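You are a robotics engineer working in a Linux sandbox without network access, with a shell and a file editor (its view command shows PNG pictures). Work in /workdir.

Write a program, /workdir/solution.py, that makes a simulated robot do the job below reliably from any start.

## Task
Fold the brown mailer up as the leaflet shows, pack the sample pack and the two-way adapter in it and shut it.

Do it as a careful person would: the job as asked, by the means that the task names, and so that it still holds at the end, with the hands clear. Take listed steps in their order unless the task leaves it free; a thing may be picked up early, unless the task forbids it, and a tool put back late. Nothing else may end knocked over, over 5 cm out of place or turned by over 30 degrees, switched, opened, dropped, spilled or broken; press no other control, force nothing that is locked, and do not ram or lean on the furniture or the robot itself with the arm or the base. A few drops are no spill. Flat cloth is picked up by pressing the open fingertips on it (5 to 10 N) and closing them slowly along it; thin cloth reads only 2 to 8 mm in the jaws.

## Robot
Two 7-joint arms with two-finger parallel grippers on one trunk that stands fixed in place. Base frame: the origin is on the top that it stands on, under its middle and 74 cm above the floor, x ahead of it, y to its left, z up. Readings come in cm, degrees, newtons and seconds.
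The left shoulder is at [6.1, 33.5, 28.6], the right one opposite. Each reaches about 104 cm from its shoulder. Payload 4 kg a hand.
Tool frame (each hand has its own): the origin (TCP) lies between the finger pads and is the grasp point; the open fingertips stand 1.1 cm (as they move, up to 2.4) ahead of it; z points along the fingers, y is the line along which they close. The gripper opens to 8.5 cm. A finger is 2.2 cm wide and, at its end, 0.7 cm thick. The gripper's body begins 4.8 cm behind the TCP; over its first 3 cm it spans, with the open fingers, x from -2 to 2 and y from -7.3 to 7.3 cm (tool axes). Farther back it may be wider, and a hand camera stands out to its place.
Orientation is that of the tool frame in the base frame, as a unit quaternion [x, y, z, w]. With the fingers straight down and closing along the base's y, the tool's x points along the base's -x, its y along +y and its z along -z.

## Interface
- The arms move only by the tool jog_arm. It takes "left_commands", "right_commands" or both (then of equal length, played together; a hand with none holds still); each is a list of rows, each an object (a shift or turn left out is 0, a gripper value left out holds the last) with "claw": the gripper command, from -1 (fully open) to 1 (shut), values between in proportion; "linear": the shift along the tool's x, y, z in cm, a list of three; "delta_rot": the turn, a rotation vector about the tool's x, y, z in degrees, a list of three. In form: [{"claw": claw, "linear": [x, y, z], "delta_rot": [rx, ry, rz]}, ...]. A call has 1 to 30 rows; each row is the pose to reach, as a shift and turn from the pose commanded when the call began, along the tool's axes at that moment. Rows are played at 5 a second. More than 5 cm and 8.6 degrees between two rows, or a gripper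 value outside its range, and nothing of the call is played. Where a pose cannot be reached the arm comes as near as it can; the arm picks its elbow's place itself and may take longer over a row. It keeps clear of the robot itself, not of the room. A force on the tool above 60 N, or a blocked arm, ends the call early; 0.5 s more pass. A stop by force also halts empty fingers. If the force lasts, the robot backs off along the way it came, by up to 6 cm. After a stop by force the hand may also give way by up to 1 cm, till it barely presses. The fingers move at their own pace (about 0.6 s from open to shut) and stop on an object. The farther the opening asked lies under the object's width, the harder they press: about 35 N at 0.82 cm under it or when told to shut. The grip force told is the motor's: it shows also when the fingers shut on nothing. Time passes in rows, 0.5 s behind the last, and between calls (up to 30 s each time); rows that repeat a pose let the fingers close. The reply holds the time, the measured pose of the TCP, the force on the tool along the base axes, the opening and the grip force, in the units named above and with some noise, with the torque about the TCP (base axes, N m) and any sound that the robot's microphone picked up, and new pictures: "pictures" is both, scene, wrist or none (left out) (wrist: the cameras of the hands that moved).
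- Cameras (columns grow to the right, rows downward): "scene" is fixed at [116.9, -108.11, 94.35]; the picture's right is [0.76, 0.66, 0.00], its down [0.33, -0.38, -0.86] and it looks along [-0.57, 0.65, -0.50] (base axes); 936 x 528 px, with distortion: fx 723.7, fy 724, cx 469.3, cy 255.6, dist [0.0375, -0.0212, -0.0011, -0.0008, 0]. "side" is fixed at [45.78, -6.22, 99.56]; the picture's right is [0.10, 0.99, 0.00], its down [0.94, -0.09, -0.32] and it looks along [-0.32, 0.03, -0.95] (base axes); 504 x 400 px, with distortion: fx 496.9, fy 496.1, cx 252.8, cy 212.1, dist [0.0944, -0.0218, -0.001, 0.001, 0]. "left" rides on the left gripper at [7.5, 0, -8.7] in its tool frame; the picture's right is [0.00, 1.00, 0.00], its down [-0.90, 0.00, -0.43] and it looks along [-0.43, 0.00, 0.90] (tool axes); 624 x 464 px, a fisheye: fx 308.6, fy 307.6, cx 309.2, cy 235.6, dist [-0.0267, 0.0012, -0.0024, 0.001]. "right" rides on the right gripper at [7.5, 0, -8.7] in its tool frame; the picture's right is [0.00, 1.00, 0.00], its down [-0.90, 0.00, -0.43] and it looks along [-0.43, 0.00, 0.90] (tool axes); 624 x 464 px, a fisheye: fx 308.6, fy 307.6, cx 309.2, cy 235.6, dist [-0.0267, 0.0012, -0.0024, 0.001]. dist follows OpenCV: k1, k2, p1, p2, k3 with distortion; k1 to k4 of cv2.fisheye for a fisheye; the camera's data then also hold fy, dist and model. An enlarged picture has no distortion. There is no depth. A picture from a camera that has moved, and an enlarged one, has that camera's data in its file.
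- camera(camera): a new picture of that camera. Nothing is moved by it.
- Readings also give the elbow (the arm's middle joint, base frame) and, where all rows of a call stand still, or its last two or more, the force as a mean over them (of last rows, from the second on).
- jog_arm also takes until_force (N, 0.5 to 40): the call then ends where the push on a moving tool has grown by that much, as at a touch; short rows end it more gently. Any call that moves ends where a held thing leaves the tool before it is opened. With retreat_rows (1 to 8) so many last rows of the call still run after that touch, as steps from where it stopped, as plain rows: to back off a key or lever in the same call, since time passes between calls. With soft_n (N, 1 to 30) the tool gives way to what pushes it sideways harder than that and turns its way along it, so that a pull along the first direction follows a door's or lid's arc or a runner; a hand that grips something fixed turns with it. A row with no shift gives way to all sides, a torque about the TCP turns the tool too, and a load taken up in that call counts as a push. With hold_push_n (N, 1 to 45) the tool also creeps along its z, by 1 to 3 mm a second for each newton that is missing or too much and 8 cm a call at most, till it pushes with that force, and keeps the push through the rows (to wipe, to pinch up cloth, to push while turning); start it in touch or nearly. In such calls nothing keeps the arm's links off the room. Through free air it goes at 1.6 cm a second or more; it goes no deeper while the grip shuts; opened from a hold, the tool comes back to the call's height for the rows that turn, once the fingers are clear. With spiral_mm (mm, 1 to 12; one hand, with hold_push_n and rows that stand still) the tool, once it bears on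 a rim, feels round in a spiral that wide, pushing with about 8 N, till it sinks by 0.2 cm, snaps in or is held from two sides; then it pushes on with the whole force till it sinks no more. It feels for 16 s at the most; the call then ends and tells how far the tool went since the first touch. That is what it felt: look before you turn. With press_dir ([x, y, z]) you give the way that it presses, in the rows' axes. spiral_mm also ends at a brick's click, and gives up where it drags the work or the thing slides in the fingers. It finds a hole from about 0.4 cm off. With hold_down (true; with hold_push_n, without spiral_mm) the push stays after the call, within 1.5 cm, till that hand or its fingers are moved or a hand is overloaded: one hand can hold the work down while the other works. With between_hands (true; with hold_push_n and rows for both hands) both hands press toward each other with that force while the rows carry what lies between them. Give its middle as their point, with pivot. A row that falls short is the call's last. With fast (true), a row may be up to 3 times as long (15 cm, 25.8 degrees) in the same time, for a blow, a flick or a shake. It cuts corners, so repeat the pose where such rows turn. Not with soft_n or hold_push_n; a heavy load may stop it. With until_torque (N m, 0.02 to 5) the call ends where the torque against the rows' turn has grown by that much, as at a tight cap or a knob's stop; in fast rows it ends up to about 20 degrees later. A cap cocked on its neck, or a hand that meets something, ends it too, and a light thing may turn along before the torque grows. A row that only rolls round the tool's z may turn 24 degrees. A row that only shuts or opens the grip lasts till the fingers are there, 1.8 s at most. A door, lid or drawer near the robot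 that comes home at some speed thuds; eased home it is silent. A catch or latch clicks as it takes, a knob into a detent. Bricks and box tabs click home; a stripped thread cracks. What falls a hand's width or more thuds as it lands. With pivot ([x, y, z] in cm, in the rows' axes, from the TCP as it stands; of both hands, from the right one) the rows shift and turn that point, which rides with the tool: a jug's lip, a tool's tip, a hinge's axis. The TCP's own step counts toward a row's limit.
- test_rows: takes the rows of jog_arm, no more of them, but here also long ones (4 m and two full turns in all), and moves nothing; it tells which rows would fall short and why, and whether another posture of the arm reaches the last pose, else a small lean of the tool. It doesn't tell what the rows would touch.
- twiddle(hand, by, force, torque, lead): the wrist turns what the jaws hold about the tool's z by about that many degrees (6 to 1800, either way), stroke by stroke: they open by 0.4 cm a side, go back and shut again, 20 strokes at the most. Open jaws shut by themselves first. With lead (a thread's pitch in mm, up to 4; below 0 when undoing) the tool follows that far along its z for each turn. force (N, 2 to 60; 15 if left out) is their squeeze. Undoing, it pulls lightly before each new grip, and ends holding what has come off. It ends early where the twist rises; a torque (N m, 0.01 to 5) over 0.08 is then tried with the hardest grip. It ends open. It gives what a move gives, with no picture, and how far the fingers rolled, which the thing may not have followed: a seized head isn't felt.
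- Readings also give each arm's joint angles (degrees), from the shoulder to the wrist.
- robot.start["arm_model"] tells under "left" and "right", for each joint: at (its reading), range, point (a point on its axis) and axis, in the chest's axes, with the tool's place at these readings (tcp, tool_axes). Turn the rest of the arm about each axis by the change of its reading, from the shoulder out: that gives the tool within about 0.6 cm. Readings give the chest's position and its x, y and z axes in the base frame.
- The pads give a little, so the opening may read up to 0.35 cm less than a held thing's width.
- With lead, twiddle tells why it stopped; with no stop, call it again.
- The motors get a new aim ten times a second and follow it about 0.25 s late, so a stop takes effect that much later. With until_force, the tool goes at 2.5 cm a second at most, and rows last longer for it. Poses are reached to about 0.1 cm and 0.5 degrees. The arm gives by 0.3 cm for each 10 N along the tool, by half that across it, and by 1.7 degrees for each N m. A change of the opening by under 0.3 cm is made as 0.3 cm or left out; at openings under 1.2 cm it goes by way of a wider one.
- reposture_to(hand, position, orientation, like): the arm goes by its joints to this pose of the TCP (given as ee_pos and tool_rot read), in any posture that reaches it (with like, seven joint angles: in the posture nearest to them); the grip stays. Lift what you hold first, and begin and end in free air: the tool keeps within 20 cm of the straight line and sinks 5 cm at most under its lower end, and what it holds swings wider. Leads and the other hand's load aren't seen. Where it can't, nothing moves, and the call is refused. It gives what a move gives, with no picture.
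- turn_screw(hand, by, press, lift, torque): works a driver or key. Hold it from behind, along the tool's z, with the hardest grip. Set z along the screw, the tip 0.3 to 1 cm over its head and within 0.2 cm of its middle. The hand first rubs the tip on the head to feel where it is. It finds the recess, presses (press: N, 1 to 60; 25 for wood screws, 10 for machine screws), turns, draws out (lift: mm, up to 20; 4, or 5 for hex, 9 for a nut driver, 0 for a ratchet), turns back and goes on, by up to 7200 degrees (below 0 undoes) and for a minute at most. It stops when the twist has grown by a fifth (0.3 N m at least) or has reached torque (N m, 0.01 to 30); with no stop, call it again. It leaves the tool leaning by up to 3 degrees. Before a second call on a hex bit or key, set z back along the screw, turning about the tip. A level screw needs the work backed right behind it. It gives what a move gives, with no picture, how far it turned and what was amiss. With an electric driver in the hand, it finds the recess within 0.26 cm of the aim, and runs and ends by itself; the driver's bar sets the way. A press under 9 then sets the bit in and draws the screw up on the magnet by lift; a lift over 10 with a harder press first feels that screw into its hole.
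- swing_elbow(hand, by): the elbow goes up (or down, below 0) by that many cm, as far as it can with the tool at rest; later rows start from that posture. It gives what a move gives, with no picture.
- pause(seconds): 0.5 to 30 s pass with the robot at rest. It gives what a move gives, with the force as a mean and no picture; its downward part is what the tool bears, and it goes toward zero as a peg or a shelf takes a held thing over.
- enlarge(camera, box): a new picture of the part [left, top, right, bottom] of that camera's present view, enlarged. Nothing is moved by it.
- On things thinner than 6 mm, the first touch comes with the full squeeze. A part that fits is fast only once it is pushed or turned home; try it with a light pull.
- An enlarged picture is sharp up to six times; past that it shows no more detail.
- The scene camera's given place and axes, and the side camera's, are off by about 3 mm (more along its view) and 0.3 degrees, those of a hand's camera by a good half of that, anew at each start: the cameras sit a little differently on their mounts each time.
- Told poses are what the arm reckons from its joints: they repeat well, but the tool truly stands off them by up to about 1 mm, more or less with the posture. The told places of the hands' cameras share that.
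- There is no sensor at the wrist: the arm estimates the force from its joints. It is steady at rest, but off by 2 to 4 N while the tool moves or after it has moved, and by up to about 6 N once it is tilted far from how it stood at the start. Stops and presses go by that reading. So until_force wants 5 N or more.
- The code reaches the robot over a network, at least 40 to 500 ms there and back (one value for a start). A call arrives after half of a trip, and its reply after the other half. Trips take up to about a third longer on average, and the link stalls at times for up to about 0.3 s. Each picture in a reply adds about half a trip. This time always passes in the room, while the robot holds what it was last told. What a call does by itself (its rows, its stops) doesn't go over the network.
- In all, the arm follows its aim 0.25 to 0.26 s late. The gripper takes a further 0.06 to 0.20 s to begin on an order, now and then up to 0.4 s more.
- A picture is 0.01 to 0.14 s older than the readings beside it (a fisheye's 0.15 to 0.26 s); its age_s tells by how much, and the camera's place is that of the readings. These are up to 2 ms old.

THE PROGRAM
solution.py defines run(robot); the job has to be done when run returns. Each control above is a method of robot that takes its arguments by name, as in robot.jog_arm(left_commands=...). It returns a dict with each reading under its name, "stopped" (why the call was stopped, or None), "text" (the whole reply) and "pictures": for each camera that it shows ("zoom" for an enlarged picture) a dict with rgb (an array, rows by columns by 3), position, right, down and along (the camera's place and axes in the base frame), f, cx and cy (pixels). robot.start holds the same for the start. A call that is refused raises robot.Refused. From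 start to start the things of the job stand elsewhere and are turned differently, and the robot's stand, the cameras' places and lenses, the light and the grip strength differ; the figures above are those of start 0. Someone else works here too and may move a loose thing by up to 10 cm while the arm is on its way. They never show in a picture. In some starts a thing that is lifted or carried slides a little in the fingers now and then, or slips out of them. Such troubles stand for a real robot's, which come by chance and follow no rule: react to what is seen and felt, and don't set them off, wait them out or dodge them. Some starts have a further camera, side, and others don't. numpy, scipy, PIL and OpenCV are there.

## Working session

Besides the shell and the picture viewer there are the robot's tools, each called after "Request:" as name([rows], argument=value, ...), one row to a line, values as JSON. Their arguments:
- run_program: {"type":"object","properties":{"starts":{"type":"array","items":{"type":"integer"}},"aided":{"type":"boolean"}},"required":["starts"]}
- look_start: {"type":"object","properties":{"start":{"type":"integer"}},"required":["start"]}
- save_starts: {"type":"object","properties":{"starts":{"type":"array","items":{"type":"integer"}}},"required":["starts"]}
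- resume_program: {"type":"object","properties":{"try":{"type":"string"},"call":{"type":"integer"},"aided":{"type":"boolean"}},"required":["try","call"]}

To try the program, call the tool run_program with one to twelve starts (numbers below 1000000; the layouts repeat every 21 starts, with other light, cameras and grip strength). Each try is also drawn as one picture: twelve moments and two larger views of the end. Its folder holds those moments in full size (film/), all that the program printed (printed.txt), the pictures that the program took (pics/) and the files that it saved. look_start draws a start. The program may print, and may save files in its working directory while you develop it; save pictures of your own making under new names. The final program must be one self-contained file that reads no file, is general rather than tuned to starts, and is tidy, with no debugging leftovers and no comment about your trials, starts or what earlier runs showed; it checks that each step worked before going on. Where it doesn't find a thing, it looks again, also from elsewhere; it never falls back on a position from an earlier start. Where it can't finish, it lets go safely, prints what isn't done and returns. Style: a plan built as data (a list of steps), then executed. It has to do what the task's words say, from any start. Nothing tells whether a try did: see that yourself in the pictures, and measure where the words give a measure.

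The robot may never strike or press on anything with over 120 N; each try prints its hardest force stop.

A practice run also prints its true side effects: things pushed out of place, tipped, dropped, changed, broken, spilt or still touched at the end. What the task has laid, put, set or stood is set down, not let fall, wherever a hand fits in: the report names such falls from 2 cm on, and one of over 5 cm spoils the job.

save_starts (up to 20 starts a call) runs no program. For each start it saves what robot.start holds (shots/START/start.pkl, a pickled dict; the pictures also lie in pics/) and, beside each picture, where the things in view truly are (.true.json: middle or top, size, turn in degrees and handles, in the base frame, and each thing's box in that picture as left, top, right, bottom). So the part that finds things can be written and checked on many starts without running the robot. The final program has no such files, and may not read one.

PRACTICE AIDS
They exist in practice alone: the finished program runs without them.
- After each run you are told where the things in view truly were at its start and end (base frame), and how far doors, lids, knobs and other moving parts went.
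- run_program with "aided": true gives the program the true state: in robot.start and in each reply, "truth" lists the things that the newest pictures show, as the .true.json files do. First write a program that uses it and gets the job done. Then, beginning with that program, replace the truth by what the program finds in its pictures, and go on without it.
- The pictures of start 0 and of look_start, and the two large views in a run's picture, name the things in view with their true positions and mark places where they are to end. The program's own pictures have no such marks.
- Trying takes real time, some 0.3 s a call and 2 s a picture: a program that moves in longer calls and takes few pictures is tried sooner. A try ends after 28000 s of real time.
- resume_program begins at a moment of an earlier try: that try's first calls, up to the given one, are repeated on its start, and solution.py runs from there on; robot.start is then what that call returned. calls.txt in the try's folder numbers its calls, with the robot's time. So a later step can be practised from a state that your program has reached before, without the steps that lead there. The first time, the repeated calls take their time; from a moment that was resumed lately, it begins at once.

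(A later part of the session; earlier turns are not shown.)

```bash
cd /workdir && wc -l src/* && cat src/e_fold.py
```

```text
    89 src/a_head.py
   412 src/b_vis.py
   244 src/c_mot.py
   189 src/d_job.py
   602 src/e_fold.py
   380 src/f_pack.py
   128 src/g_shut.py
    75 src/h_plan.py
    90 src/z_dbg.py
  2209 total

# ---------------------------------------------------------------- folding the walls and ears

# The side walls roll in only if the front and back walls lean neither inward nor far outward.
NEARLY_UPRIGHT = 88.5


class Flap:
    """Fingertip poses against a flap that lies `length` long in the direction `outward` from its hinge."""

    def __init__(self, box, hand, hinge, outward, length, twist=0.):
        self.box, self.hand, self.length, self.twist = box, hand, length, twist
        self.hinge, self.outward = np.array(hinge), np.array(outward)
        self.half_tip = abs(self.outward @ turn([0, 0, twist])[:2, :2]) @ [.75, 1.1]

    def twisted(self, twist):
        return Flap(self.box, self.hand, self.hinge, self.outward, self.length, twist)

    def push(self, force):
        """How hard a fingertip that feels this force pushes toward the hinge."""
        return (force @ turn([0, 0, self.box["yaw"]]))[:2] @ (self.outward * [self.hand, 1])

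    def beside(self, distance, z):
        spot = self.hinge + self.outward * (distance + self.half_tip)
        return within_reach(self.box, self.hand, *spot, z, self.twist)

    def on_edge(self, angle, radius):
        return self.beside(radius * cos(angle), radius * sin(angle) - .05)

    def on_face(self, angle):
        if angle < 90:
            return self.beside((self.length - .25 * cos(angle)) * cos(angle) + .15 * sin(angle),
                               max(self.length * sin(angle) - 1.15, .1))
        radius = self.length - 1.3
        return self.beside(radius * cos(angle) + .15 * sin(angle), .15 + radius * sin(angle) - .15 * cos(angle))


def catch_edge(job, flap, force):
    """Presses a fingertip against a flat flap's edge. Returns how far from the hinge it aims, unless it rides up."""
    arms, hand, length = job.arms, flap.hand, flap.length
    arms.move({hand: [flap.beside(length + .8, 1), flap.beside(length + .8, -.2)]}, step=.5, dwell=2)
    ground = arms.measured(hand)[2] - arms.aim[hand][2]
    for radius in length - np.arange(.25, 1.2, .15):
        arms.move({hand: flap.beside(radius, -.2)}, step=.5, dwell=1)
        if arms.measured(hand)[2] - arms.aim[hand][2] > ground + .12:
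            break
        if flap.push(arms.force(hand)) > force:
            return radius
    arms.move({hand: flap.beside(radius, 1)})
    return None


def lift_flap(job, flap, force, twists):
    """Lifts a flat flap by its edge, with the first twist of the fingertip that bites."""
    arms, hand, length = job.arms, flap.hand, flap.length
    arms.travel({hand: [flap.twisted(twists[0]).beside(length + .8, z) for z in (10, 1)]})
    for flap in map(flap.twisted, twists):
        radius = catch_edge(job, flap, force)
        if radius:
            break
    require(radius, "the fingertip does not catch the flap's edge")
    arms.move({hand: [flap.on_edge(a, radius) for a in (1, 2, 4, 6, 9, 12, 15, 18, 21, 24, 28, 32, 36, 40, 45, 50)]})
    arms.travel({hand: [flap.on_edge(38, radius), flap.on_edge(26, radius),
                        flap.beside(length + .8, length * sin(24)), flap.beside(length + .8, .6)]})


def crease_flap(job, flap, peak):
    """Pushes a lifted flap far over, so that it springs back to about upright."""
    arms, hand = job.arms, flap.hand
    angles = (18, 26, 34, 42, 50, 60, 70, 80, 90, 100, 110, 120, 128, 135, 142, peak)
    arms.move({hand: [flap.on_face(a) for a in angles]})
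    arms.wait(4)
    arms.travel({hand: [flap.on_face(a) for a in (135, 120, 105, 90, 75)] + [raised(flap.on_face(65), 5)]})
    clear(job, hand)


def front_flap(box, hand, x):
    return Flap(box, hand, (x, -5.9), (0, -1), WALL)


def front_grip(job):
    """The hand and the place along the front wall where a fingertip can get at its edge, if any."""
    options = []
    for hand in HANDS:
        for x in (3.5, 4.5, 5.5, 6.5):
            table_left = job.edge - at(job.box, hand, x, -12.2, 0)[0]
            if not -1.5 < table_left < 1.4:
                strain = cramp(hand, at(job.box, hand, x, -1, 2)) + cramp(-hand, at(job.box, -hand, 5, 2, 0)) * 1.5
                options.append((strain + 5 * x + 10 * (table_left < 2), hand, x))
    return min(options)[1:] if options else None


def push_blank_back(job):
    """Slides the flat blank away from the table's edge by the edges of its side flaps."""
    def both(y, z):
        return {h: within_reach(job.box, h, 18, y, z) for h in HANDS}
    job.arms.travel(both(-8.5, 8))
    job.arms.travel(both(-8.5, 1))
    job.arms.move(both(-8.5, -.1), step=.5)
    job.arms.move(both(-3.2, -.1), step=.6)
    job.arms.move(both(-4.5, 1))
    clear(job, *HANDS)


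def raise_front(job):
    job.look()
    if not job.folds.get("front") and not front_grip(job):
        push_blank_back(job)
        job.look()
    hand, x = front_grip(job) or (LEFT, 3.5)
    hold_floor(job, -hand, 8.5 - x, 2, 10)
    if job.folds.get("front", 0) < 15:
        lift_flap(job, front_flap(job.box, hand, x), 11, (0, 5, -5))
    for peak in (159, 163):
        flap = front_flap(job.box, hand, x)
        if job.arms.aim[hand][2] > 5:
            job.arms.travel({hand: [flap.beside(WALL + 1, 10), flap.beside(WALL + 1, .6)]})
        crease_flap(job, flap, peak)
        angle = job.angle("front", (88, 100, 75, 60, 45, 30, 15, 0))
        if not 15 < angle < 85.5:
            break
    require(angle > 80, "the front wall does not stand")
    clear(job, -hand)


BLANK_BLOCKS = ((22.8, -6.1, 6.1), (14.4, -7, 12), (13.6, 12, 21.5), (10.5, 12, 22.6), (7.8, 12, 29.35))
FINGER_BLOCKS = ((29.5, -1, 3.5), (17.5, 7, 10.5))


def room_around(points, places, blocks=BLANK_BLOCKS):
    """For each place (x, y, yaw) of the blank with its front wall up, how far the points stay from it.

    Each block is half a width in the mailer's x, and a range of its y.
    """
    offsets = points[None, :, :2] - places[:, None, :2]
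    c, s = cos(places[:, 2:]), sin(places[:, 2:])
    x, y = abs(offsets[..., 0] * c + offsets[..., 1] * s), offsets[..., 1] * c - offsets[..., 0] * s
    return np.min([np.hypot(np.maximum(x - half, 0), np.maximum(np.maximum(near - y, y - far), 0))
                   for half, near, far in blocks], axis=(0, 2))


def work_route(job, names):
    """Where to fold the rest and the way there past these items, as places (x, y, yaw).

    The lid has to come out from under the robot's mast, the floor has to stay on the table.
    """
    start = job.box.place
    farthest = min(job.edge - 2, 35)
    goals = np.array([(x, y, yaw) for x in farthest - np.arange(4) for y in np.arange(-18, 19)
                      for yaw in np.arange(66, 115, 3)], float)
    bases = np.array([(0, 0), shoulder(LEFT)[:2], shoulder(RIGHT)[:2]])
    room = room_around(bases, goals)
    cost = 50 * np.maximum(5 - room, 0) + 8 * np.maximum(5.5 - room, 0)
    cost += 5 * np.maximum(goals[:, 0] + 5 * abs(cos(goals[:, 2])) + 1.5 - job.edge, 0)
    cost += .1 * abs(goals[:, 1]) + .005 * (goals[:, 2] - 90) ** 2 + .3 * (farthest - goals[:, 0])
    outlines = [job.items[name].points("rim")[::5] for name in names]
    for outline in outlines:
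        cost += 4 * np.maximum(1.2 - room_around(outline, goals, FINGER_BLOCKS), 0)
    for hand in HANDS:
        ear = goals[:, :2] + hand * 14 * heading(goals[:, 2]).T + 9 * heading(goals[:, 2] + 90).T
        cost += .15 * np.maximum(26 - np.linalg.norm(ear - shoulder(hand)[:2], axis=1), 0) ** 2
    goals, cost = goals[np.argsort(cost)[:400]], np.sort(cost)[:400]
    rearmost = min(job.box.points("rim")[:, 0].min(), 0)
    best = None
    for ahead in ((.5, .5, .5), (.2, .9, .5), (.25, .5, .9), (.3, .9, .9), (.7, .3, .3), (.7, .8, .2), (.7, .2, .8)):
        vias = start + (goals - start) * ahead
        track = np.concatenate([np.linspace(start + 0 * vias, vias, 6)[1:], np.linspace(vias, goals, 6)[1:]])
        behind = (track[..., 0] - 29.35 * sin(track[..., 2]) - 6.5 * abs(cos(track[..., 2]))).min(0)
        total = cost + 3 * np.maximum(rearmost - behind, 0) + .02 * np.ptp(ahead)
        for outline in outlines:
            total += 4 * np.maximum(1.5 - room_around(outline, track.reshape(-1, 3)).reshape(10, -1).min(0), 0)
        i = total.argmin()
        if best is None or total[i] < best[0]:
            best = total[i], [start, vias[i], goals[i]]
    return best[1]


def rolling_place(job, place):
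    """Where the side walls are rolled in, if the ears are folded at this place."""
    return np.array(place if abs(place[1]) < 4.5 else (min(job.edge - 2.5, 35), 0, 90))


def room_for_work(job, points, route):
    """How far the points stay from the blank on its route and from the fingers that work round it."""
    places = np.array(route + [rolling_place(job, route[-1])])
    track = np.linspace(places[:-1], places[1:], 6).reshape(-1, 3)
    return min(room_around(points, track).min(), room_around(points, places[-2:], FINGER_BLOCKS).min())


def carry_blank(job):
    """Slides the blank by its front wall to where both hands can work on it."""
    job.look()
    places = [job.box.at(*place) for place in work_route(job, job.found)]
    lean = 90 - job.box["front"]

    def grip(box, hand, facing, height=3., opening=0.):
        return at(box, hand, 5, -5.9 - height * sin(lean), .15 + height * cos(lean), facing, 0, -lean, opening)

    def strain(option):
        poses = [grip(box, *option) for box in places]
        twist = max(abs(winding(option[0], p)) for p in poses)
        return max(cramp(option[0], p) for p in poses) + 3 * max(twist - 150, 0)

    hand, facing = min([(h, f) for h in HANDS for f in (90, -90)], key=lambda o: strain(o) + 8 * (o[1] < 0))
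    job.arms.travel({-hand: shifted(hover(job, -hand), [0, -hand * 8, 4])})
    job.arms.travel({hand: grip(job.box, hand, facing, 11, 4)})
    require(np.linalg.norm(job.look().centre - places[0].centre) < 1, "the mailer has moved")
    job.arms.travel({hand: grip(job.box, hand, facing, 3, 4)})
    pinch(job, hand, grip(job.box, hand, facing), .3, "front wall")
    job.arms.move({hand: [grip(box, hand, facing) for box in places[1:]]}, step=1.5, holding=True)
    check_pinch(job, hand, .3)
    let_go(job, hand)
    job.box = places[-1]
    clear(job, *HANDS)
    box = job.look()
    require(np.linalg.norm(box.centre - places[-1].centre) < .8 and abs(box["yaw"] - places[-1]["yaw"]) < 2.5,
            "the mailer is not at its work place")
    job.lead = LEFT if box["y"] < -4 else RIGHT


def turn_front_ear(job, hand):
    """Pushes a front ear far round, so that it springs back to about square."""
    arms, box = job.arms, job.box

    def on_ear(angle, z=2.1):
        facing = np.clip(angle, 0, 90)
        off = .15 + .75 * abs(sin(angle - facing)) + 1.1 * abs(cos(angle - facing))
        return within_reach(box, hand, 9 + 3.7 * cos(angle) + off * sin(angle),
                            -6.2 + 3.7 * sin(angle) - off * cos(angle), z, facing)

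    arms.travel({hand: [within_reach(box, hand, 12.2, -11.5, z) for z in (12, 2.1)]})
    arms.move({hand: [on_ear(a) for a in (-26, -13, 0, 13, 26, 39, 52, 65, 78, 91, 104, 117, 130, 138, 146)]})
    arms.wait(4)
    arms.travel({hand: [on_ear(a) for a in (125, 105, 85, 70)] + [on_ear(70, 10)]})
    clear(job, hand)
    require(job.angle(("front ear", hand), (86, 60, 40, 20, 0, -20)) > 50, "the front ear is not folded in")


def fold_front_ear(job, hand):
    hold_floor(job, -hand)
    turn_front_ear(job, hand)


def stand_back_ear(job, hand, side):
    """This hand stands up the back ear of that side of the mailer, which lies on the hand's own side."""
    flap = Flap(head_on(job.box), hand, (9, 8.6 * hand * side), (1, 0), 5.4)
    lift_flap(job, flap, 8.5, (-6, 4, -15, -30))
    crease_flap(job, flap, 149)
    require(job.angle(("back ear", side), (86, 60, 40, 20, 0)) > 65, "the back ear does not stand")


def fold_back_ear(job, hand):
    if job.folds.get(("back ear", hand), 0) <= 65:
        hold_floor(job, -hand)
        stand_back_ear(job, hand, hand)


def raise_handle(job, hand):
    """Stands a back ear up as a handle, if the blank has to be turned round."""
    if job.backdrop:
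        hold_floor(job, -hand, 5.5, -16)
        stand_back_ear(job, hand, -hand)
        clear(job, -hand)


def turn_round(job, hand):
    """Turns a blank by its handle until the lid points to the robot. The handle passes on the far side."""
    if not job.backdrop or abs(job.look()["yaw"] - 90) < 15:
        return
    arms, box = job.arms, job.box
    sweep = -hand * (hand * (box["yaw"] - 90) % 360)
    hub, end = np.array([job.backdrop - 27.5, -2 * hand]), box.at(job.backdrop - 18.5, -4 * hand, box["yaw"] + sweep)
    places = [box] + [box.at(*(hub - 5 * heading(yaw + 90)), yaw)
                      for yaw in box["yaw"] + sweep * np.linspace(0, 1, 13)[1:-2]] + [end]
    grips = np.array([at(place, -hand, 9.15, 8.6, 2.4) for place in places])
    grips[:, 3] -= 180 * round(np.mean([winding(hand, p) for p in grips]) / 180)
    arms.travel({-hand: pose(32, -36 * hand, 20, -70 * hand, opening=8.5)})
    arms.travel({hand: opened(raised(grips[0], 9), 4)})
    require(np.linalg.norm(job.look().centre - box.centre) < 1, "the mailer has moved")
    arms.travel({hand: opened(grips[0], 4)})
    pinch(job, hand, grips[0], .3, "handle")
    try:
        arms.move({hand: list(grips)}, step=1.5, holding=True)
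    finally:
        job.box = places[abs(grips[:, 3] - arms.aim[hand][3]).argmin()]
        job.box = job.box.varied({"yaw": wrap(job.box["yaw"] - 90) + 90})
    let_go(job, hand)
    clear(job, *HANDS)
    require(abs(job.look()["yaw"] - 90) < 15, "the mailer has not turned with the hand")


def true_front(job, hand):
    """Sets the front wall just short of upright, where the side walls roll in past its ears."""
    if job.holds[-hand] != "back ear":
        hold_floor(job, -hand)
    for extra in (0, 2, 6, None):
        angle = job.angle("front", (86,))
        if 85.5 < angle < 90.5 or extra is None:
            break
        flap = front_flap(job.box, hand, 5)
        if angle < 88:
            start, end = flap.beside(3.5, 4.5), flap.on_face(88 + extra)
        else:
            start, end = flap.beside(-4.5, 4.5), flap.beside(-2.35 + WALL * cos(88 - extra), 4.5)
        job.arms.travel({hand: [raised(start, 7), start]})
        job.arms.move({hand: end}, step=.6, dwell=2)
        job.arms.travel({hand: start})
        clear(job, hand)
    require(83.5 < angle < 92.5, "the front wall does not stay upright")


def on_back_ear(box, hand, angle, slant, opening=0., away=0.):
    """The pinch on a back ear when the back wall is raised by `angle`."""
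    p = at(box, hand, 9.05, 5.9 + 3.6 * cos(angle) - 3.1 * sin(angle), .15 + 3.6 * sin(angle) + 3.1 * cos(angle),
           0, 0, 90 - angle - slant, opening)
    return withdrawn(p, away - 1.6)


def take_back_ear(job, hand, start, end, slant):
    """Pinches a back ear so that the arm can swing the back wall from `start` to `end`."""
    arms, box = job.arms, job.box
    angles = np.linspace(start, end, 8)
    while slant + end < 155 and max(cramp(hand, on_back_ear(box, hand, a, slant)) for a in angles) > 0:
        slant += 2
    above = on_back_ear(box, hand, start, slant, 3.5, 8)
    arms.travel({hand: [raised(above, 2), above]})
    arms.move({hand: on_back_ear(box, hand, start, slant, 3.5)})
    pinch(job, hand, on_back_ear(box, hand, start, slant), .3, "back ear")


def swing_back_wall(job, hand, goal, tolerance):
    """Turns the hand that holds a back ear about the back wall's hinge until the wall stands at the goal."""
    arms = job.arms
    job.folds["back"] = job.box["back"]
    for _ in range(3):
        way = goal - job.folds["back"]
        if abs(way) < tolerance:
            break
        hinge, axis = at(job.box, hand, 0, 5.9, .15)[:3], np.r_[heading(job.box["yaw"]), 0]
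        angles = np.linspace(0, way, 2 + int(abs(way) / 6))[1:]
        arms.move({hand: [swung(arms.aim[hand], hinge, angle * axis) for angle in angles]})
        check_pinch(job, hand, .3)
        job.angle("back", (goal, goal - 10, goal - 25, goal - 45))
    require(abs(job.folds["back"] - goal) < 6, "the back wall does not follow the hand")


def raise_back(job, hand):
    """Raises the back wall hand over hand. The other hand is left holding it upright."""
    job.folds.setdefault("back", 0)
    if not job.holds[hand] and job.holds[-hand] != "back ear":
        hold_floor(job, -hand)
        angle = job.angle("back", (job.folds["back"], 0, 10, 20, 30, 40, 50))
        take_back_ear(job, hand, angle, 52, 75)
        swing_back_wall(job, hand, 52, 2.5)
    if job.holds[-hand] != "back ear":
        clear(job, -hand)
        angle = job.angle("back", (job.folds["back"], 10, 20, 30, 40, 50, 60, 70))
        take_back_ear(job, -hand, angle, 91, 38 + max(51 - angle, 0))
    if job.holds[hand] == "back ear":
        let_go(job, hand, 3, 8)
    if not job.holds[hand]:
        press_floor(job, hand, 3, 0, 8, 25)
    swing_back_wall(job, -hand, NEARLY_UPRIGHT, 1.3)
    clear(job, hand)
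    job.folds["lid"] = 0


def is_at(box, x, y, yaw):
    return np.linalg.norm(box.centre - (x, y)) < 1.5 and abs(box["yaw"] - yaw) < 4


def slide_held(job, x, y, yaw):
    """Slides the mailer to a place with the hands that hold it."""
    box, arms = job.box, job.arms
    shift, twist = np.array([x - box["x"], y - box["y"], 0]), np.array([0, 0, yaw - box["yaw"]])
    paths, widths = {}, {hand: arms.width(hand) for hand in HANDS if job.holds[hand]}
    for hand in HANDS:
        if hand in widths:
            poses = [shifted(swung(arms.aim[hand], np.r_[box.centre, 0], share * twist), share * shift)
                     for share in np.linspace(0, 1, 5)]
            paths[hand] = [raised(p, .2) for p in poses] + poses[-1:]
        elif shift[1] * hand > 0:
            arms.travel({hand: shifted(hover(job, hand), shift * [0, 1, 0])})
    arms.move(paths, step=1.5, holding=True)
    job.box = box.at(x, y, yaw)
    for hand, width in widths.items():
        check_pinch(job, hand, width)


def centre_box(job, hand):
    """Slides the mailer by both back ears to where the side walls are rolled in. This hand then lets go."""
    box = job.look()
    place = rolling_place(job, box.place)
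    if not is_at(box, *place):
        for h in HANDS:
            if not job.holds[h]:
                take_back_ear(job, h, box["back"], box["back"], 38)
        slide_held(job, *place)
        require(is_at(job.look(), *place), "the mailer is not where it was slid")
    if job.holds[hand]:
        let_go(job, hand, 2.5)
        clear(job, hand)


# ---------------------------------------------------------------- rolling the side walls

DRAW_RADIUS = 4.2
SIDE_STATES = {"shut": (90, 90, 90), "flat": (0, 0, 0), "creased": (52, 45, 65), "lifted": (22, 0, 0),
               "raised": (50, 2, 2), "bent": (50, 40, 5)}


def astride(box, hand, x, z, opening=0., lean=0., y=1.5):
    """A pose at a side wall, by the inner fingertip's inner corner (x, z), leaning outward by `lean`."""
    half = opening / 2 + .75
    p = within_reach(box, hand, x + half * cos(lean), y, z - half * sin(lean), lean_y=-12, opening=opening)
    p[4:6] += hand * lean * heading(box["yaw"])
    return p


def on_wall(box, hand, x, z, opening=0.):
    return within_reach(box, hand, x, 0, z, lean_y=-12, opening=opening)


def reach_beside(job, hand):
    """Brings a fingertip down to the table beside a side flap. An item that it meets there is pushed aside."""
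    arms, goal = job.arms, astride(job.box, hand, 24, 1.3, lean=45)
    arms.travel({hand: [astride(job.box, hand, 25, 12, lean=45), raised(goal, 3)]})
    if not arms.move({hand: goal}, step=.5, until_force=12) and arms.aim[hand][2] > goal[2] + .6:
        clear(job, hand)
        views, here = job.eyes.views(), [job.box.place] * 2
        for name in list(job.found):
            item = job.sight(name, views, job.items[name].centre)
            if item and is_beside(job, hand, item) and room_for_work(job, item.points("rim"), here) < .8:
                push_out(job, name, lambda spot: room_for_work(job, spot[None], here) + 3)
        raise Failed("something lies beside the side flap")


def raise_side(job, hand, flat):
    """Pushes a side flap upright. A flat one is tipped up by the holding hand, so that a fingertip gets under it."""
    arms, box = job.arms, job.box

    def under(angle, radius, lean):
        return astride(box, hand, 9.33 + radius * cos(angle), .15 + radius * sin(angle), lean=lean)

    reach_beside(job, hand)
    if flat:
        level, pivot = arms.aim[-hand], at(box, -hand, 9.33, 0, 0)[:3]
        tipped = [swung(level, pivot, hand * angle * np.r_[front_of(box), 0]) for angle in (2, 4, 6.5)]
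        try:
            arms.move({-hand: tipped}, dwell=1)
            arms.move({hand: astride(box, hand, 20.9, 1.3, lean=45)}, step=1)
            arms.move({-hand: tipped[1::-1] + [level], hand: [under(a, 11.6, 45) for a in (8, 11, 14)]})
        except Failed:
            arms.move({-hand: level}, step=.5)
            raise
        arms.press(-hand, 12)
    path = ((14, 11.6, 45), (24, 11.6, 45), (35, 11.5, 45), (45, 11.2, 45), (55, 10.7, 42), (65, 10.2, 36),
            (75, 9.8, 30), (83, 9.5, 25), (89, 9.3, 20))
    arms.move({hand: [under(*k) for k in path]}, step=1.2)


def bend_over(job, hand):
    """Bends the flap over the upright outer wall and spreads the fingers across it."""
    def over(angle, distance, lean, opening=0.):
        return astride(job.box, hand, 9.33 + distance * cos(angle), 6.45 + distance * sin(angle), opening, lean)

    path = (100, 3, 15), (115, 2.8, 12), (130, 3, 9), (145, 3.8, 6), (158, 4.8, 3), (168, DRAW_RADIUS + 1.45, 0)
    job.arms.move({hand: [over(*k) for k in path]}, step=.6)
    job.arms.move({hand: over(168, DRAW_RADIUS + 1.45, 0, DRAW_RADIUS + 1.8)}, step=.5, dwell=1)


def gather_side(job, hand):
    """Pushes a creased side wall that stands half open upright, with the fingers spread across it."""
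    def by_outer_finger(x, z, opening, lean):
        return astride(job.box, hand, x - (opening + .75) * cos(lean), z + (opening + .75) * sin(lean), opening, lean)

    job.arms.travel({hand: [by_outer_finger(19, 12, 8, 45), by_outer_finger(15, 3, 8, 45)]})
    path = (9.6, 3, 8, 45), (9.6, 3.6, 7, 32), (9.6, 4.3, 6, 18), (9.7, 4.8, 5.6, 6)
    job.arms.move({hand: [by_outer_finger(*k) for k in path]}, step=.8)


def squeezing(box, hand, x, z, opening, lean=0.):
    half = opening / 2 + .75
    return astride(box, hand, x - half * cos(lean), z + half * sin(lean), opening, lean)


def squeeze_side(job, hand, first):
    """Draws the inner wall down from the angle `first` and squeezes it against the ears."""
    arms, box = job.arms, job.box

    def drawing(angle, outer, lean):
        x = 8.67 - DRAW_RADIUS * cos(angle) - .15 * sin(angle)
        z = 6.33 - DRAW_RADIUS * sin(angle) + .15 * cos(angle)
        return astride(box, hand, x - .75 * cos(lean), z + .75 * sin(lean), outer - x - 3.7 * sin(lean), lean)

    job.holds[hand] = "side flap"
    for part in (((2, 10.5, 0), (13, 10.4, 0)), ((24, 10.2, 0), (36, 9.9, -4)), ((46, 9.7, -8), (56, 9.6, -10)),
                 ((63, 9.55, -10),)):
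        if part[0][0] >= first:
            arms.move({hand: [drawing(*k) for k in part]}, step=.5)
    for x, opening, lean in ((8.75, 1.9, -8), (8.85, 1.3, -6), (8.95, .7, -3), (9, 0, 0), (8.95, 0, 3), (9, 0, 0)):
        arms.move({hand: squeezing(box, hand, x, 2.85, opening, lean)}, step=.5, dwell=1)
    check_pinch(job, hand, 1)


def seat_tabs(job, hand):
    """Drags the pinched inner wall down into the floor's slots, then presses on the ridge till the tabs click."""
    arms, box = job.arms, job.box
    pinched, top, clicks = arms.aim[hand], arms.measured(hand)[2], arms.clicks
    for depth in (1, 1.3, 1.6, 1.9, 2.2):
        arms.move({hand: raised(pinched, -depth)}, step=.4, dwell=1)
        if top - arms.measured(hand)[2] > .35:
            break
    slack = raised(pinched, arms.measured(hand)[2] - pinched[2] - .2)
    arms.move({hand: slack}, step=.5)
    for opening in (1.3, 2.6):
        arms.move({hand: opened(slack, opening)}, step=.5, dwell=1)
    job.holds[hand] = None
    arms.travel({hand: [on_wall(box, hand, 9, 8, 2.6), on_wall(box, hand, 8.35, 8)]})
    arms.move({hand: on_wall(box, hand, 8.35, 7)}, dwell=2)
    arms.press(hand, 25, rows=6)
    height = 7 + arms.aim[hand][2] - on_wall(box, hand, 8.35, 7)[2]
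    arms.rise(hand, 1.5)
    clear(job, hand)
    return arms.clicks > clicks or 6 < height < 6.45


def side_state(job, hand):
    """Looks how far a side has been folded."""
    keys = [(part, hand) for part in ("outer", "ridge", "inner")]
    choices = [dict(zip(keys, angles)) for angles in SIDE_STATES.values()]
    job.views = job.eyes.views()
    box = likeliest(job.box.varied(job.folds), job.views, choices, keys)
    job.folds.update({key: box[key] for key in keys})
    job.look()
    return list(SIDE_STATES)[choices.index({key: box[key] for key in keys})]


def roll_side(job, hand):
    """Folds a side wall up and over the ears and presses its tabs into the floor's slots."""
    require(job.holds[-hand], "the mailer is not held")
    state = side_state(job, hand)
    if state != "shut" and job.holds[-hand] == "back ear":
        swing_back_wall(job, -hand, NEARLY_UPRIGHT, 1.8)
        if not 84 < job.box["front"] < 92:
            true_front(job, hand)
    if state == "shut":
        pinch_wall(job, hand, "side flap")
    elif state == "creased":
        gather_side(job, hand)
        squeeze_side(job, hand, 24)
    else:
        if job.angle(("front ear", hand), (86, 75, 60, 40)) < 78:
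            turn_front_ear(job, hand)
        raise_side(job, hand, state == "flat")
        bend_over(job, hand)
        squeeze_side(job, hand, 0)
    seated = seat_tabs(job, hand)
    require(side_state(job, hand) == "shut", "the side wall has sprung open")
    require(seated, "the tabs are not in their slots")
    job.folds.update({"front": 89, "back": 89})


def pinch_wall(job, hand, what):
    arms, box = job.arms, job.box
    arms.travel({hand: [on_wall(box, hand, 8.9, 12, 3), on_wall(box, hand, 8.9, 8.5, 3)]})
    arms.move({hand: on_wall(box, hand, 8.9, 2.8, 3)})
    pinch(job, hand, on_wall(box, hand, 9, 2.8), 1, what)


def take_wall(job, hand):
    """This hand takes the mailer by its finished side wall and the other lets go."""
    if not job.holds[hand]:
        job.look()
        pinch_wall(job, hand, "side wall")
    if job.holds[-hand]:
        let_go(job, -hand)
        clear(job, -hand)


def packing_place(job):
    return min(job.edge - 6.5, 30), 0, 90


def set_box_back(job, hand):
    """Slides the box wholly onto the table."""
    take_wall(job, hand)
    job.arms.rise(hand, .3)
    job.look()
    slide_held(job, *packing_place(job))
    let_go(job, hand)
    clear(job, *HANDS)
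    require(is_at(job.look(), *packing_place(job)), "the box is not where it was slid")


def check_open_box(job):
    """Looks at the open box and slides it back to its place if it has been moved. Returns the lid's gape."""
    gape = gape_of(job, 91, 80, 70, 60, 45, 30)
    if any(job.holds.values()) or gape > 80 and not is_at(job.box, *packing_place(job)):
        set_box_back(job, job.lead)
    return gape
```

```bash
cd /workdir && cat src/d_job.py src/h_plan.py && cat ed.py && cat x6.py
```

```text
# ---------------------------------------------------------------- what is known of the job

WALL, FLOOR_TOP, ITEM_TOP = 6.3, .3, 1.9
ROOM_BEFORE_LEAFLET = 14
PLACE_DOUBTS = {"x": 1.5, "y": 1.5, "yaw": 5}


def looks_of(block):
    """The block as a whole and, as its sides may lie in deep shade, its top alone."""
    top = copy.copy(block)
    top.parts = {"body": Part(block.parts["body"].corners, ITEM_TOP, ITEM_TOP - .2)}
    return block, top


class Job:
    def __init__(self, robot):
        self.arms = Arms(robot)
        self.eyes = Eyes(robot, self.arms)
        self.box = Thing("mailer", mailer_parts(), is_card)
        self.items = {
            "sample pack": Thing("sample pack", {"body": Part(rectangle(-4.5, 4.5, -2.5, 2.5), ITEM_TOP)}, is_blue),
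            "adapter": Thing("adapter", {"body": Part(rectangle(-2.7, 2.7, -2, 2), ITEM_TOP)}, is_white)}
        self.found = set()
        self.folds = {}
        self.holds = dict.fromkeys(HANDS)
        self.edge = self.table_end = np.inf
        self.backdrop = None
        self.lead = RIGHT
        self.views, self.overview = [], []

    def fitted(self, guess, **changes):
        doubts = {**PLACE_DOUBTS, **dict.fromkeys(self.folds, 4)}
        return fit(guess, self.views, doubts, **changes)

    def look(self):
        """Finds the mailer anew, folded as far as the job has come."""
        self.views = self.eyes.views()
        guess = self.box.varied(self.folds)
        box = self.fitted(guess)
        if support(box, self.views) < .6:
            around = [(c - 15, c + 15) for c in guess.centre]
            others = search(guess, self.views, *around, guess["yaw"] + np.arange(-48, 49, 4), keep=2)
            box = max([box] + [self.fitted(other) for other in others], key=lambda b: support(b, self.views))
        require(support(box, self.views) > .35, "the mailer does not look as it should")
        self.box = box
        return box

    def angle(self, key, choices):
        """Looks how far a hinge is folded. The expected angle comes first among the choices."""
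        self.folds[key] = choices[0]
        self.look()
        box = likeliest(self.box, self.views, [{key: a} for a in choices], self.box.branch(key))
        self.folds[key] = box[key]
        self.box = self.fitted(box)
        self.folds[key] = self.box[key]
        return self.box[key]

    def sight(self, name, views, near=None, least=.72):
        """Looks for an item in the views, near a place or all over the table."""
        views = [view.past(self.box) for view in views]
        known = self.items[name].varied({"z": 0, "pitch": 0})
        spans = [(-8, self.table_end + 1), (-56, 56)] if near is None else [(c - 13, c + 13) for c in near]
        guesses = search(known, views, *spans, np.arange(0, 180, 10), True, 8 if near is None else 3)
        items = [fit(shape, views, {"x": 2, "y": 2, "yaw": 20}, reaches=(1.2, .8, .5, .4, .3))
                 for guess in [known] * (name in self.found) + guesses for shape in looks_of(guess)]
        credits = [credit(item, views) + .2 * (name in self.found and np.linalg.norm(item.centre - known.centre) < 1)
                   for item in items]
        if max(credits) < least:
            return None
        self.items[name] = known.varied(items[np.argmax(credits)].state)
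        self.found.add(name)
        return self.items[name]


def at(box, hand, x, y, z, facing=0., lean_x=0., lean_y=0., opening=0.):
    """A pose given in the mailer's frame, mirrored for the right hand."""
    rotation = turn([0, 0, box["yaw"]])[:2, :2]
    return pose(*(box.centre + rotation @ [hand * x, y]), z, box["yaw"] - 90 + hand * facing,
                rotation @ [hand * lean_x, lean_y], opening)


def head_on(box):
    """The mailer's frame, turned half round if the lid points away from the robot."""
    return box.varied({"yaw": box["yaw"] % 180})


def front_of(box):
    return heading(box["yaw"] - 90)


def within_reach(box, hand, *place, **hand_pose):
    """As `at`, leaning toward the mailer's front as far as the arm needs, with z at the lowest corner."""
    return by_corner(eased(hand, at(box, hand, *place, **hand_pose), front_of(box)))


def hover(job, hand):
    return pose(max(job.box["x"] + 2, 30), job.box["y"] + 18 * hand, 17, 70 * hand, opening=8.5)


def clear(job, *hands):
    """Lifts empty hands off the work, to where their cameras see it."""
    arms, paths = job.arms, {}
    for hand in hands:
        if job.holds[hand] == "press":
            arms.rise(hand, 3)
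        job.holds[hand] = None
        paths[hand] = [raised(arms.aim[hand], max(12 - arms.aim[hand][2], 0)), hover(job, hand)]
    arms.travel(paths)


def press_floor(job, hand, x, y, lean, force):
    def spot():
        return within_reach(head_on(job.box), hand, x, y, FLOOR_TOP + .3, lean_x=lean)
    job.arms.travel({hand: [raised(job.arms.aim[hand], max(12 - job.arms.aim[hand][2], 0)), raised(spot(), 11)]})
    job.look()
    job.arms.travel({hand: [raised(spot(), 11), spot()]})
    job.holds[hand] = "press"
    job.arms.press(hand, force)
    job.look()
    if np.linalg.norm((spot() - job.arms.aim[hand])[:2]) > 1.5:
        clear(job, hand)
        raise Failed("the mailer has moved")


def hold_floor(job, hand, x=4.2, y=1.2, lean=13.):
    """This hand holds the floor down, the other is free, and the mailer's place is fresh."""
    if job.holds[-hand]:
        clear(job, -hand)
    if job.holds[hand] == "press":
        job.look()
    else:
        press_floor(job, hand, x, y, lean, 40)


def pinch(job, hand, p, thickness, what):
    job.holds[hand] = what
    job.arms.move({hand: opened(p, 0)}, step=.5, dwell=2)
    check_pinch(job, hand, thickness)


def check_pinch(job, hand, thickness):
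    require(-.2 < job.arms.width(hand) - thickness < .4, f"the {job.holds[hand]} is not between the fingers")


def let_go(job, hand, opening=3., distance=7.):
    arms = job.arms
    arms.move({hand: opened(arms.aim[hand], opening)}, step=.5, dwell=1)
    job.holds[hand] = None
    arms.travel({hand: withdrawn(arms.aim[hand], distance)})


# ---------------------------------------------------------------- finding everything

def table_end(views, y):
    """How far ahead of the robot the bare table ends."""
    xs = np.arange(12, 70, .2)
    points = lifted(grid(xs, y + np.arange(-25, 26)), 0)
    table, other = evidence(views, is_table, points)
    card = evidence(views, is_card, points)[0]
    return xs[np.cumsum((table - other + card).reshape(len(xs), -1).sum(1)).argmax()]


def survey(job):
    """Looks from several sides, with the flat blank as the cameras' calibration target.

    The lid points to the leaflet. Where that is ahead, the work is kept short of it as of a table's edge.
    """
    arms, eyes = job.arms, job.eyes
    everywhere = (-5, 55), (-40, 40), np.arange(-180, 180, 4)
    middle = search(job.box, eyes.views(), *everywhere, ring=True)[0]["y"] / 2
    eyes.forget()
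    views = []
    for facing, apart in ((-90, 18), (0, 24), (90, 14)):
        arms.travel({h: pose(33, middle + h * apart, 24, h * facing, opening=8.5) for h in HANDS})
        views += eyes.views(eyes.cameras if facing >= 0 else HAND_NAME.values())
    eyes.balance(views)
    box = search(job.box, views, *everywhere, ring=True)[0]
    box = fit(box, views, {"x": 3, "y": 3, "yaw": 8}, eyes.mounts, reaches=(2, 1.5, 1, .7, .4, .3, .3))
    require(min(support(box, views[:2]), support(box, views[-4:])) > .6, "the flat mailer is not found")
    job.box, job.overview = box.varied({"yaw": wrap(box["yaw"] - 90) + 90}), views
    job.edge = job.table_end = table_end(views, box["y"])
    if sin(box["yaw"]) < 0:
        job.backdrop, job.edge = job.table_end, job.table_end - ROOM_BEFORE_LEAFLET
        job.lead = RIGHT if box["y"] > 0 else LEFT
    for name in job.items:
        job.sight(name, views)
    clear(job, *HANDS)


# ---------------------------------------------------------------- the plan

Step = namedtuple("Step", "what action arguments tries needed", defaults=[True])
LEAD, OTHER = "lead hand", "other hand"

PLAN = [
    Step("find the mailer", survey, (), 3),
    Step("stand a back ear up as a handle", raise_handle, (LEAD,), 3),
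    Step("turn the mailer round", turn_round, (LEAD,), 3),
    Step("lay the sample pack out of the way", make_room, ("sample pack", False), 3, needed=False),
    Step("lay the adapter out of the way", make_room, ("adapter", False), 3, needed=False),
    Step("fold the front wall up", raise_front, (), 4),
    Step("slide the mailer out to the work place", carry_blank, (), 4),
    Step("lay the sample pack within reach", make_room, ("sample pack", True), 3, needed=False),
    Step("lay the adapter within reach", make_room, ("adapter", True), 3, needed=False),
    Step("fold the first front ear in", fold_front_ear, (OTHER,), 3),
    Step("fold the first back ear in", fold_back_ear, (OTHER,), 4),
    Step("fold the second front ear in", fold_front_ear, (LEAD,), 3),
    Step("fold the second back ear in", fold_back_ear, (LEAD,), 4),
    Step("set the front wall upright", true_front, (LEAD,), 2),
    Step("fold the back wall up", raise_back, (LEAD,), 4),
    Step("bring the mailer before the robot", centre_box, (LEAD,), 3),
    Step("roll the first side wall in", roll_side, (LEAD,), 4),
    Step("change hands", take_wall, (LEAD,), 2),
    Step("roll the second side wall in", roll_side, (OTHER,), 4),
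    Step("set the box back from the table's edge", set_box_back, (LEAD,), 3),
    Step("pack the sample pack", pack, ("sample pack",), 6),
    Step("pack the adapter", pack, ("adapter",), 6),
    Step("fold the lid's wings in", fold_wings, (OTHER,), 3),
    Step("crease the tuck flap", crease_tuck, (OTHER,), 2),
    Step("shut the lid", shut_lid, (OTHER,), 2),
]


def steadies(job, hand):
    """Whether the hand keeps the half-folded mailer in shape."""
    pinches = job.holds[hand] in ("back ear", "side wall") and .1 < job.arms.width(hand) < 1.4
    return pinches or job.holds[hand] == "press"


def back_off(job, hands):
    """Lets go of whatever the hands hold and takes them clear of the work."""
    for hand in sorted(hands, key=lambda h: job.arms.aim[h][2]):
        try:
            if job.holds[hand] in job.items:
                put_down(job, hand)
            elif job.holds[hand] not in (None, "press"):
                let_go(job, hand, min(job.arms.width(hand) + 2.5, 8.5))
            retire(job, [hand])
        except (Failed, job.arms.robot.Refused) as trouble:
            print(f"The {HAND_NAME[hand]} hand could not back off: {trouble}.")


def carry_out(job, step):
    for _ in range(step.tries):
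        hands = {LEAD: job.lead, OTHER: -job.lead}
        try:
            untangle(job)
            step.action(job, *[hands.get(argument, argument) for argument in step.arguments])
            return True
        except (Failed, job.arms.robot.Refused) as trouble:
            print(f"Trouble with '{step.what}': {trouble}.")
            back_off(job, [hand for hand in HANDS if not steadies(job, hand)])
    back_off(job, HANDS)
    return False


def run(robot):
    job = Job(robot)
    for number, step in enumerate(PLAN):
        if not carry_out(job, step) and step.needed:
            print("Not done: " + "; ".join(left.what for left in PLAN[number:]) + ".")
            return
    print("The mailer is folded, packed and shut.")
import glob
def sub(f,a,b):
    f=glob.glob('/workdir/src/%s_*.py'%f)[0];s=open(f).read();assert s.count(a)>=1,(f,a);open(f,'w').write(s.replace(a,b))
def fn(f,name,new):
    import re
    f=glob.glob('/workdir/src/%s_*.py'%f)[0];s=open(f).read()
    m=re.search(r'^( *)def %s\(.*?(?=^\n+\1(?:def |class |@|[A-Z_]+[ ,])|^\n+(?:def |class |# ---|[A-Z])|^\n*\Z)'%name,s,re.S|re.M);assert m,name
    open(f,'w').write(s[:m.start()]+new.strip('\n')+'\n'+s[m.end():])
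_fw0=fold_wings
def experiment(job,key):
    job.arms.aim=job.saved_aim
    step=int(key.split(':')[1])
    if key.startswith('63.1074'):
        pass
    else:
        n={'c':0};cp=check_pinch
        def bad(job,hand,t):
            cp(job,hand,t);n['c']+=1
            if n['c']==FAILAT[key[:7]] and job.holds[hand]=='wing': raise Failed('forced')
        globals()['check_pinch']=bad
    for s in PLAN[step:]:
        if not carry_out(job,s): log('FAILED',s.what);break
    else: log('DONE')
FAILAT={'63.1019':3,'63.1034':1,'63.1036':4}
```

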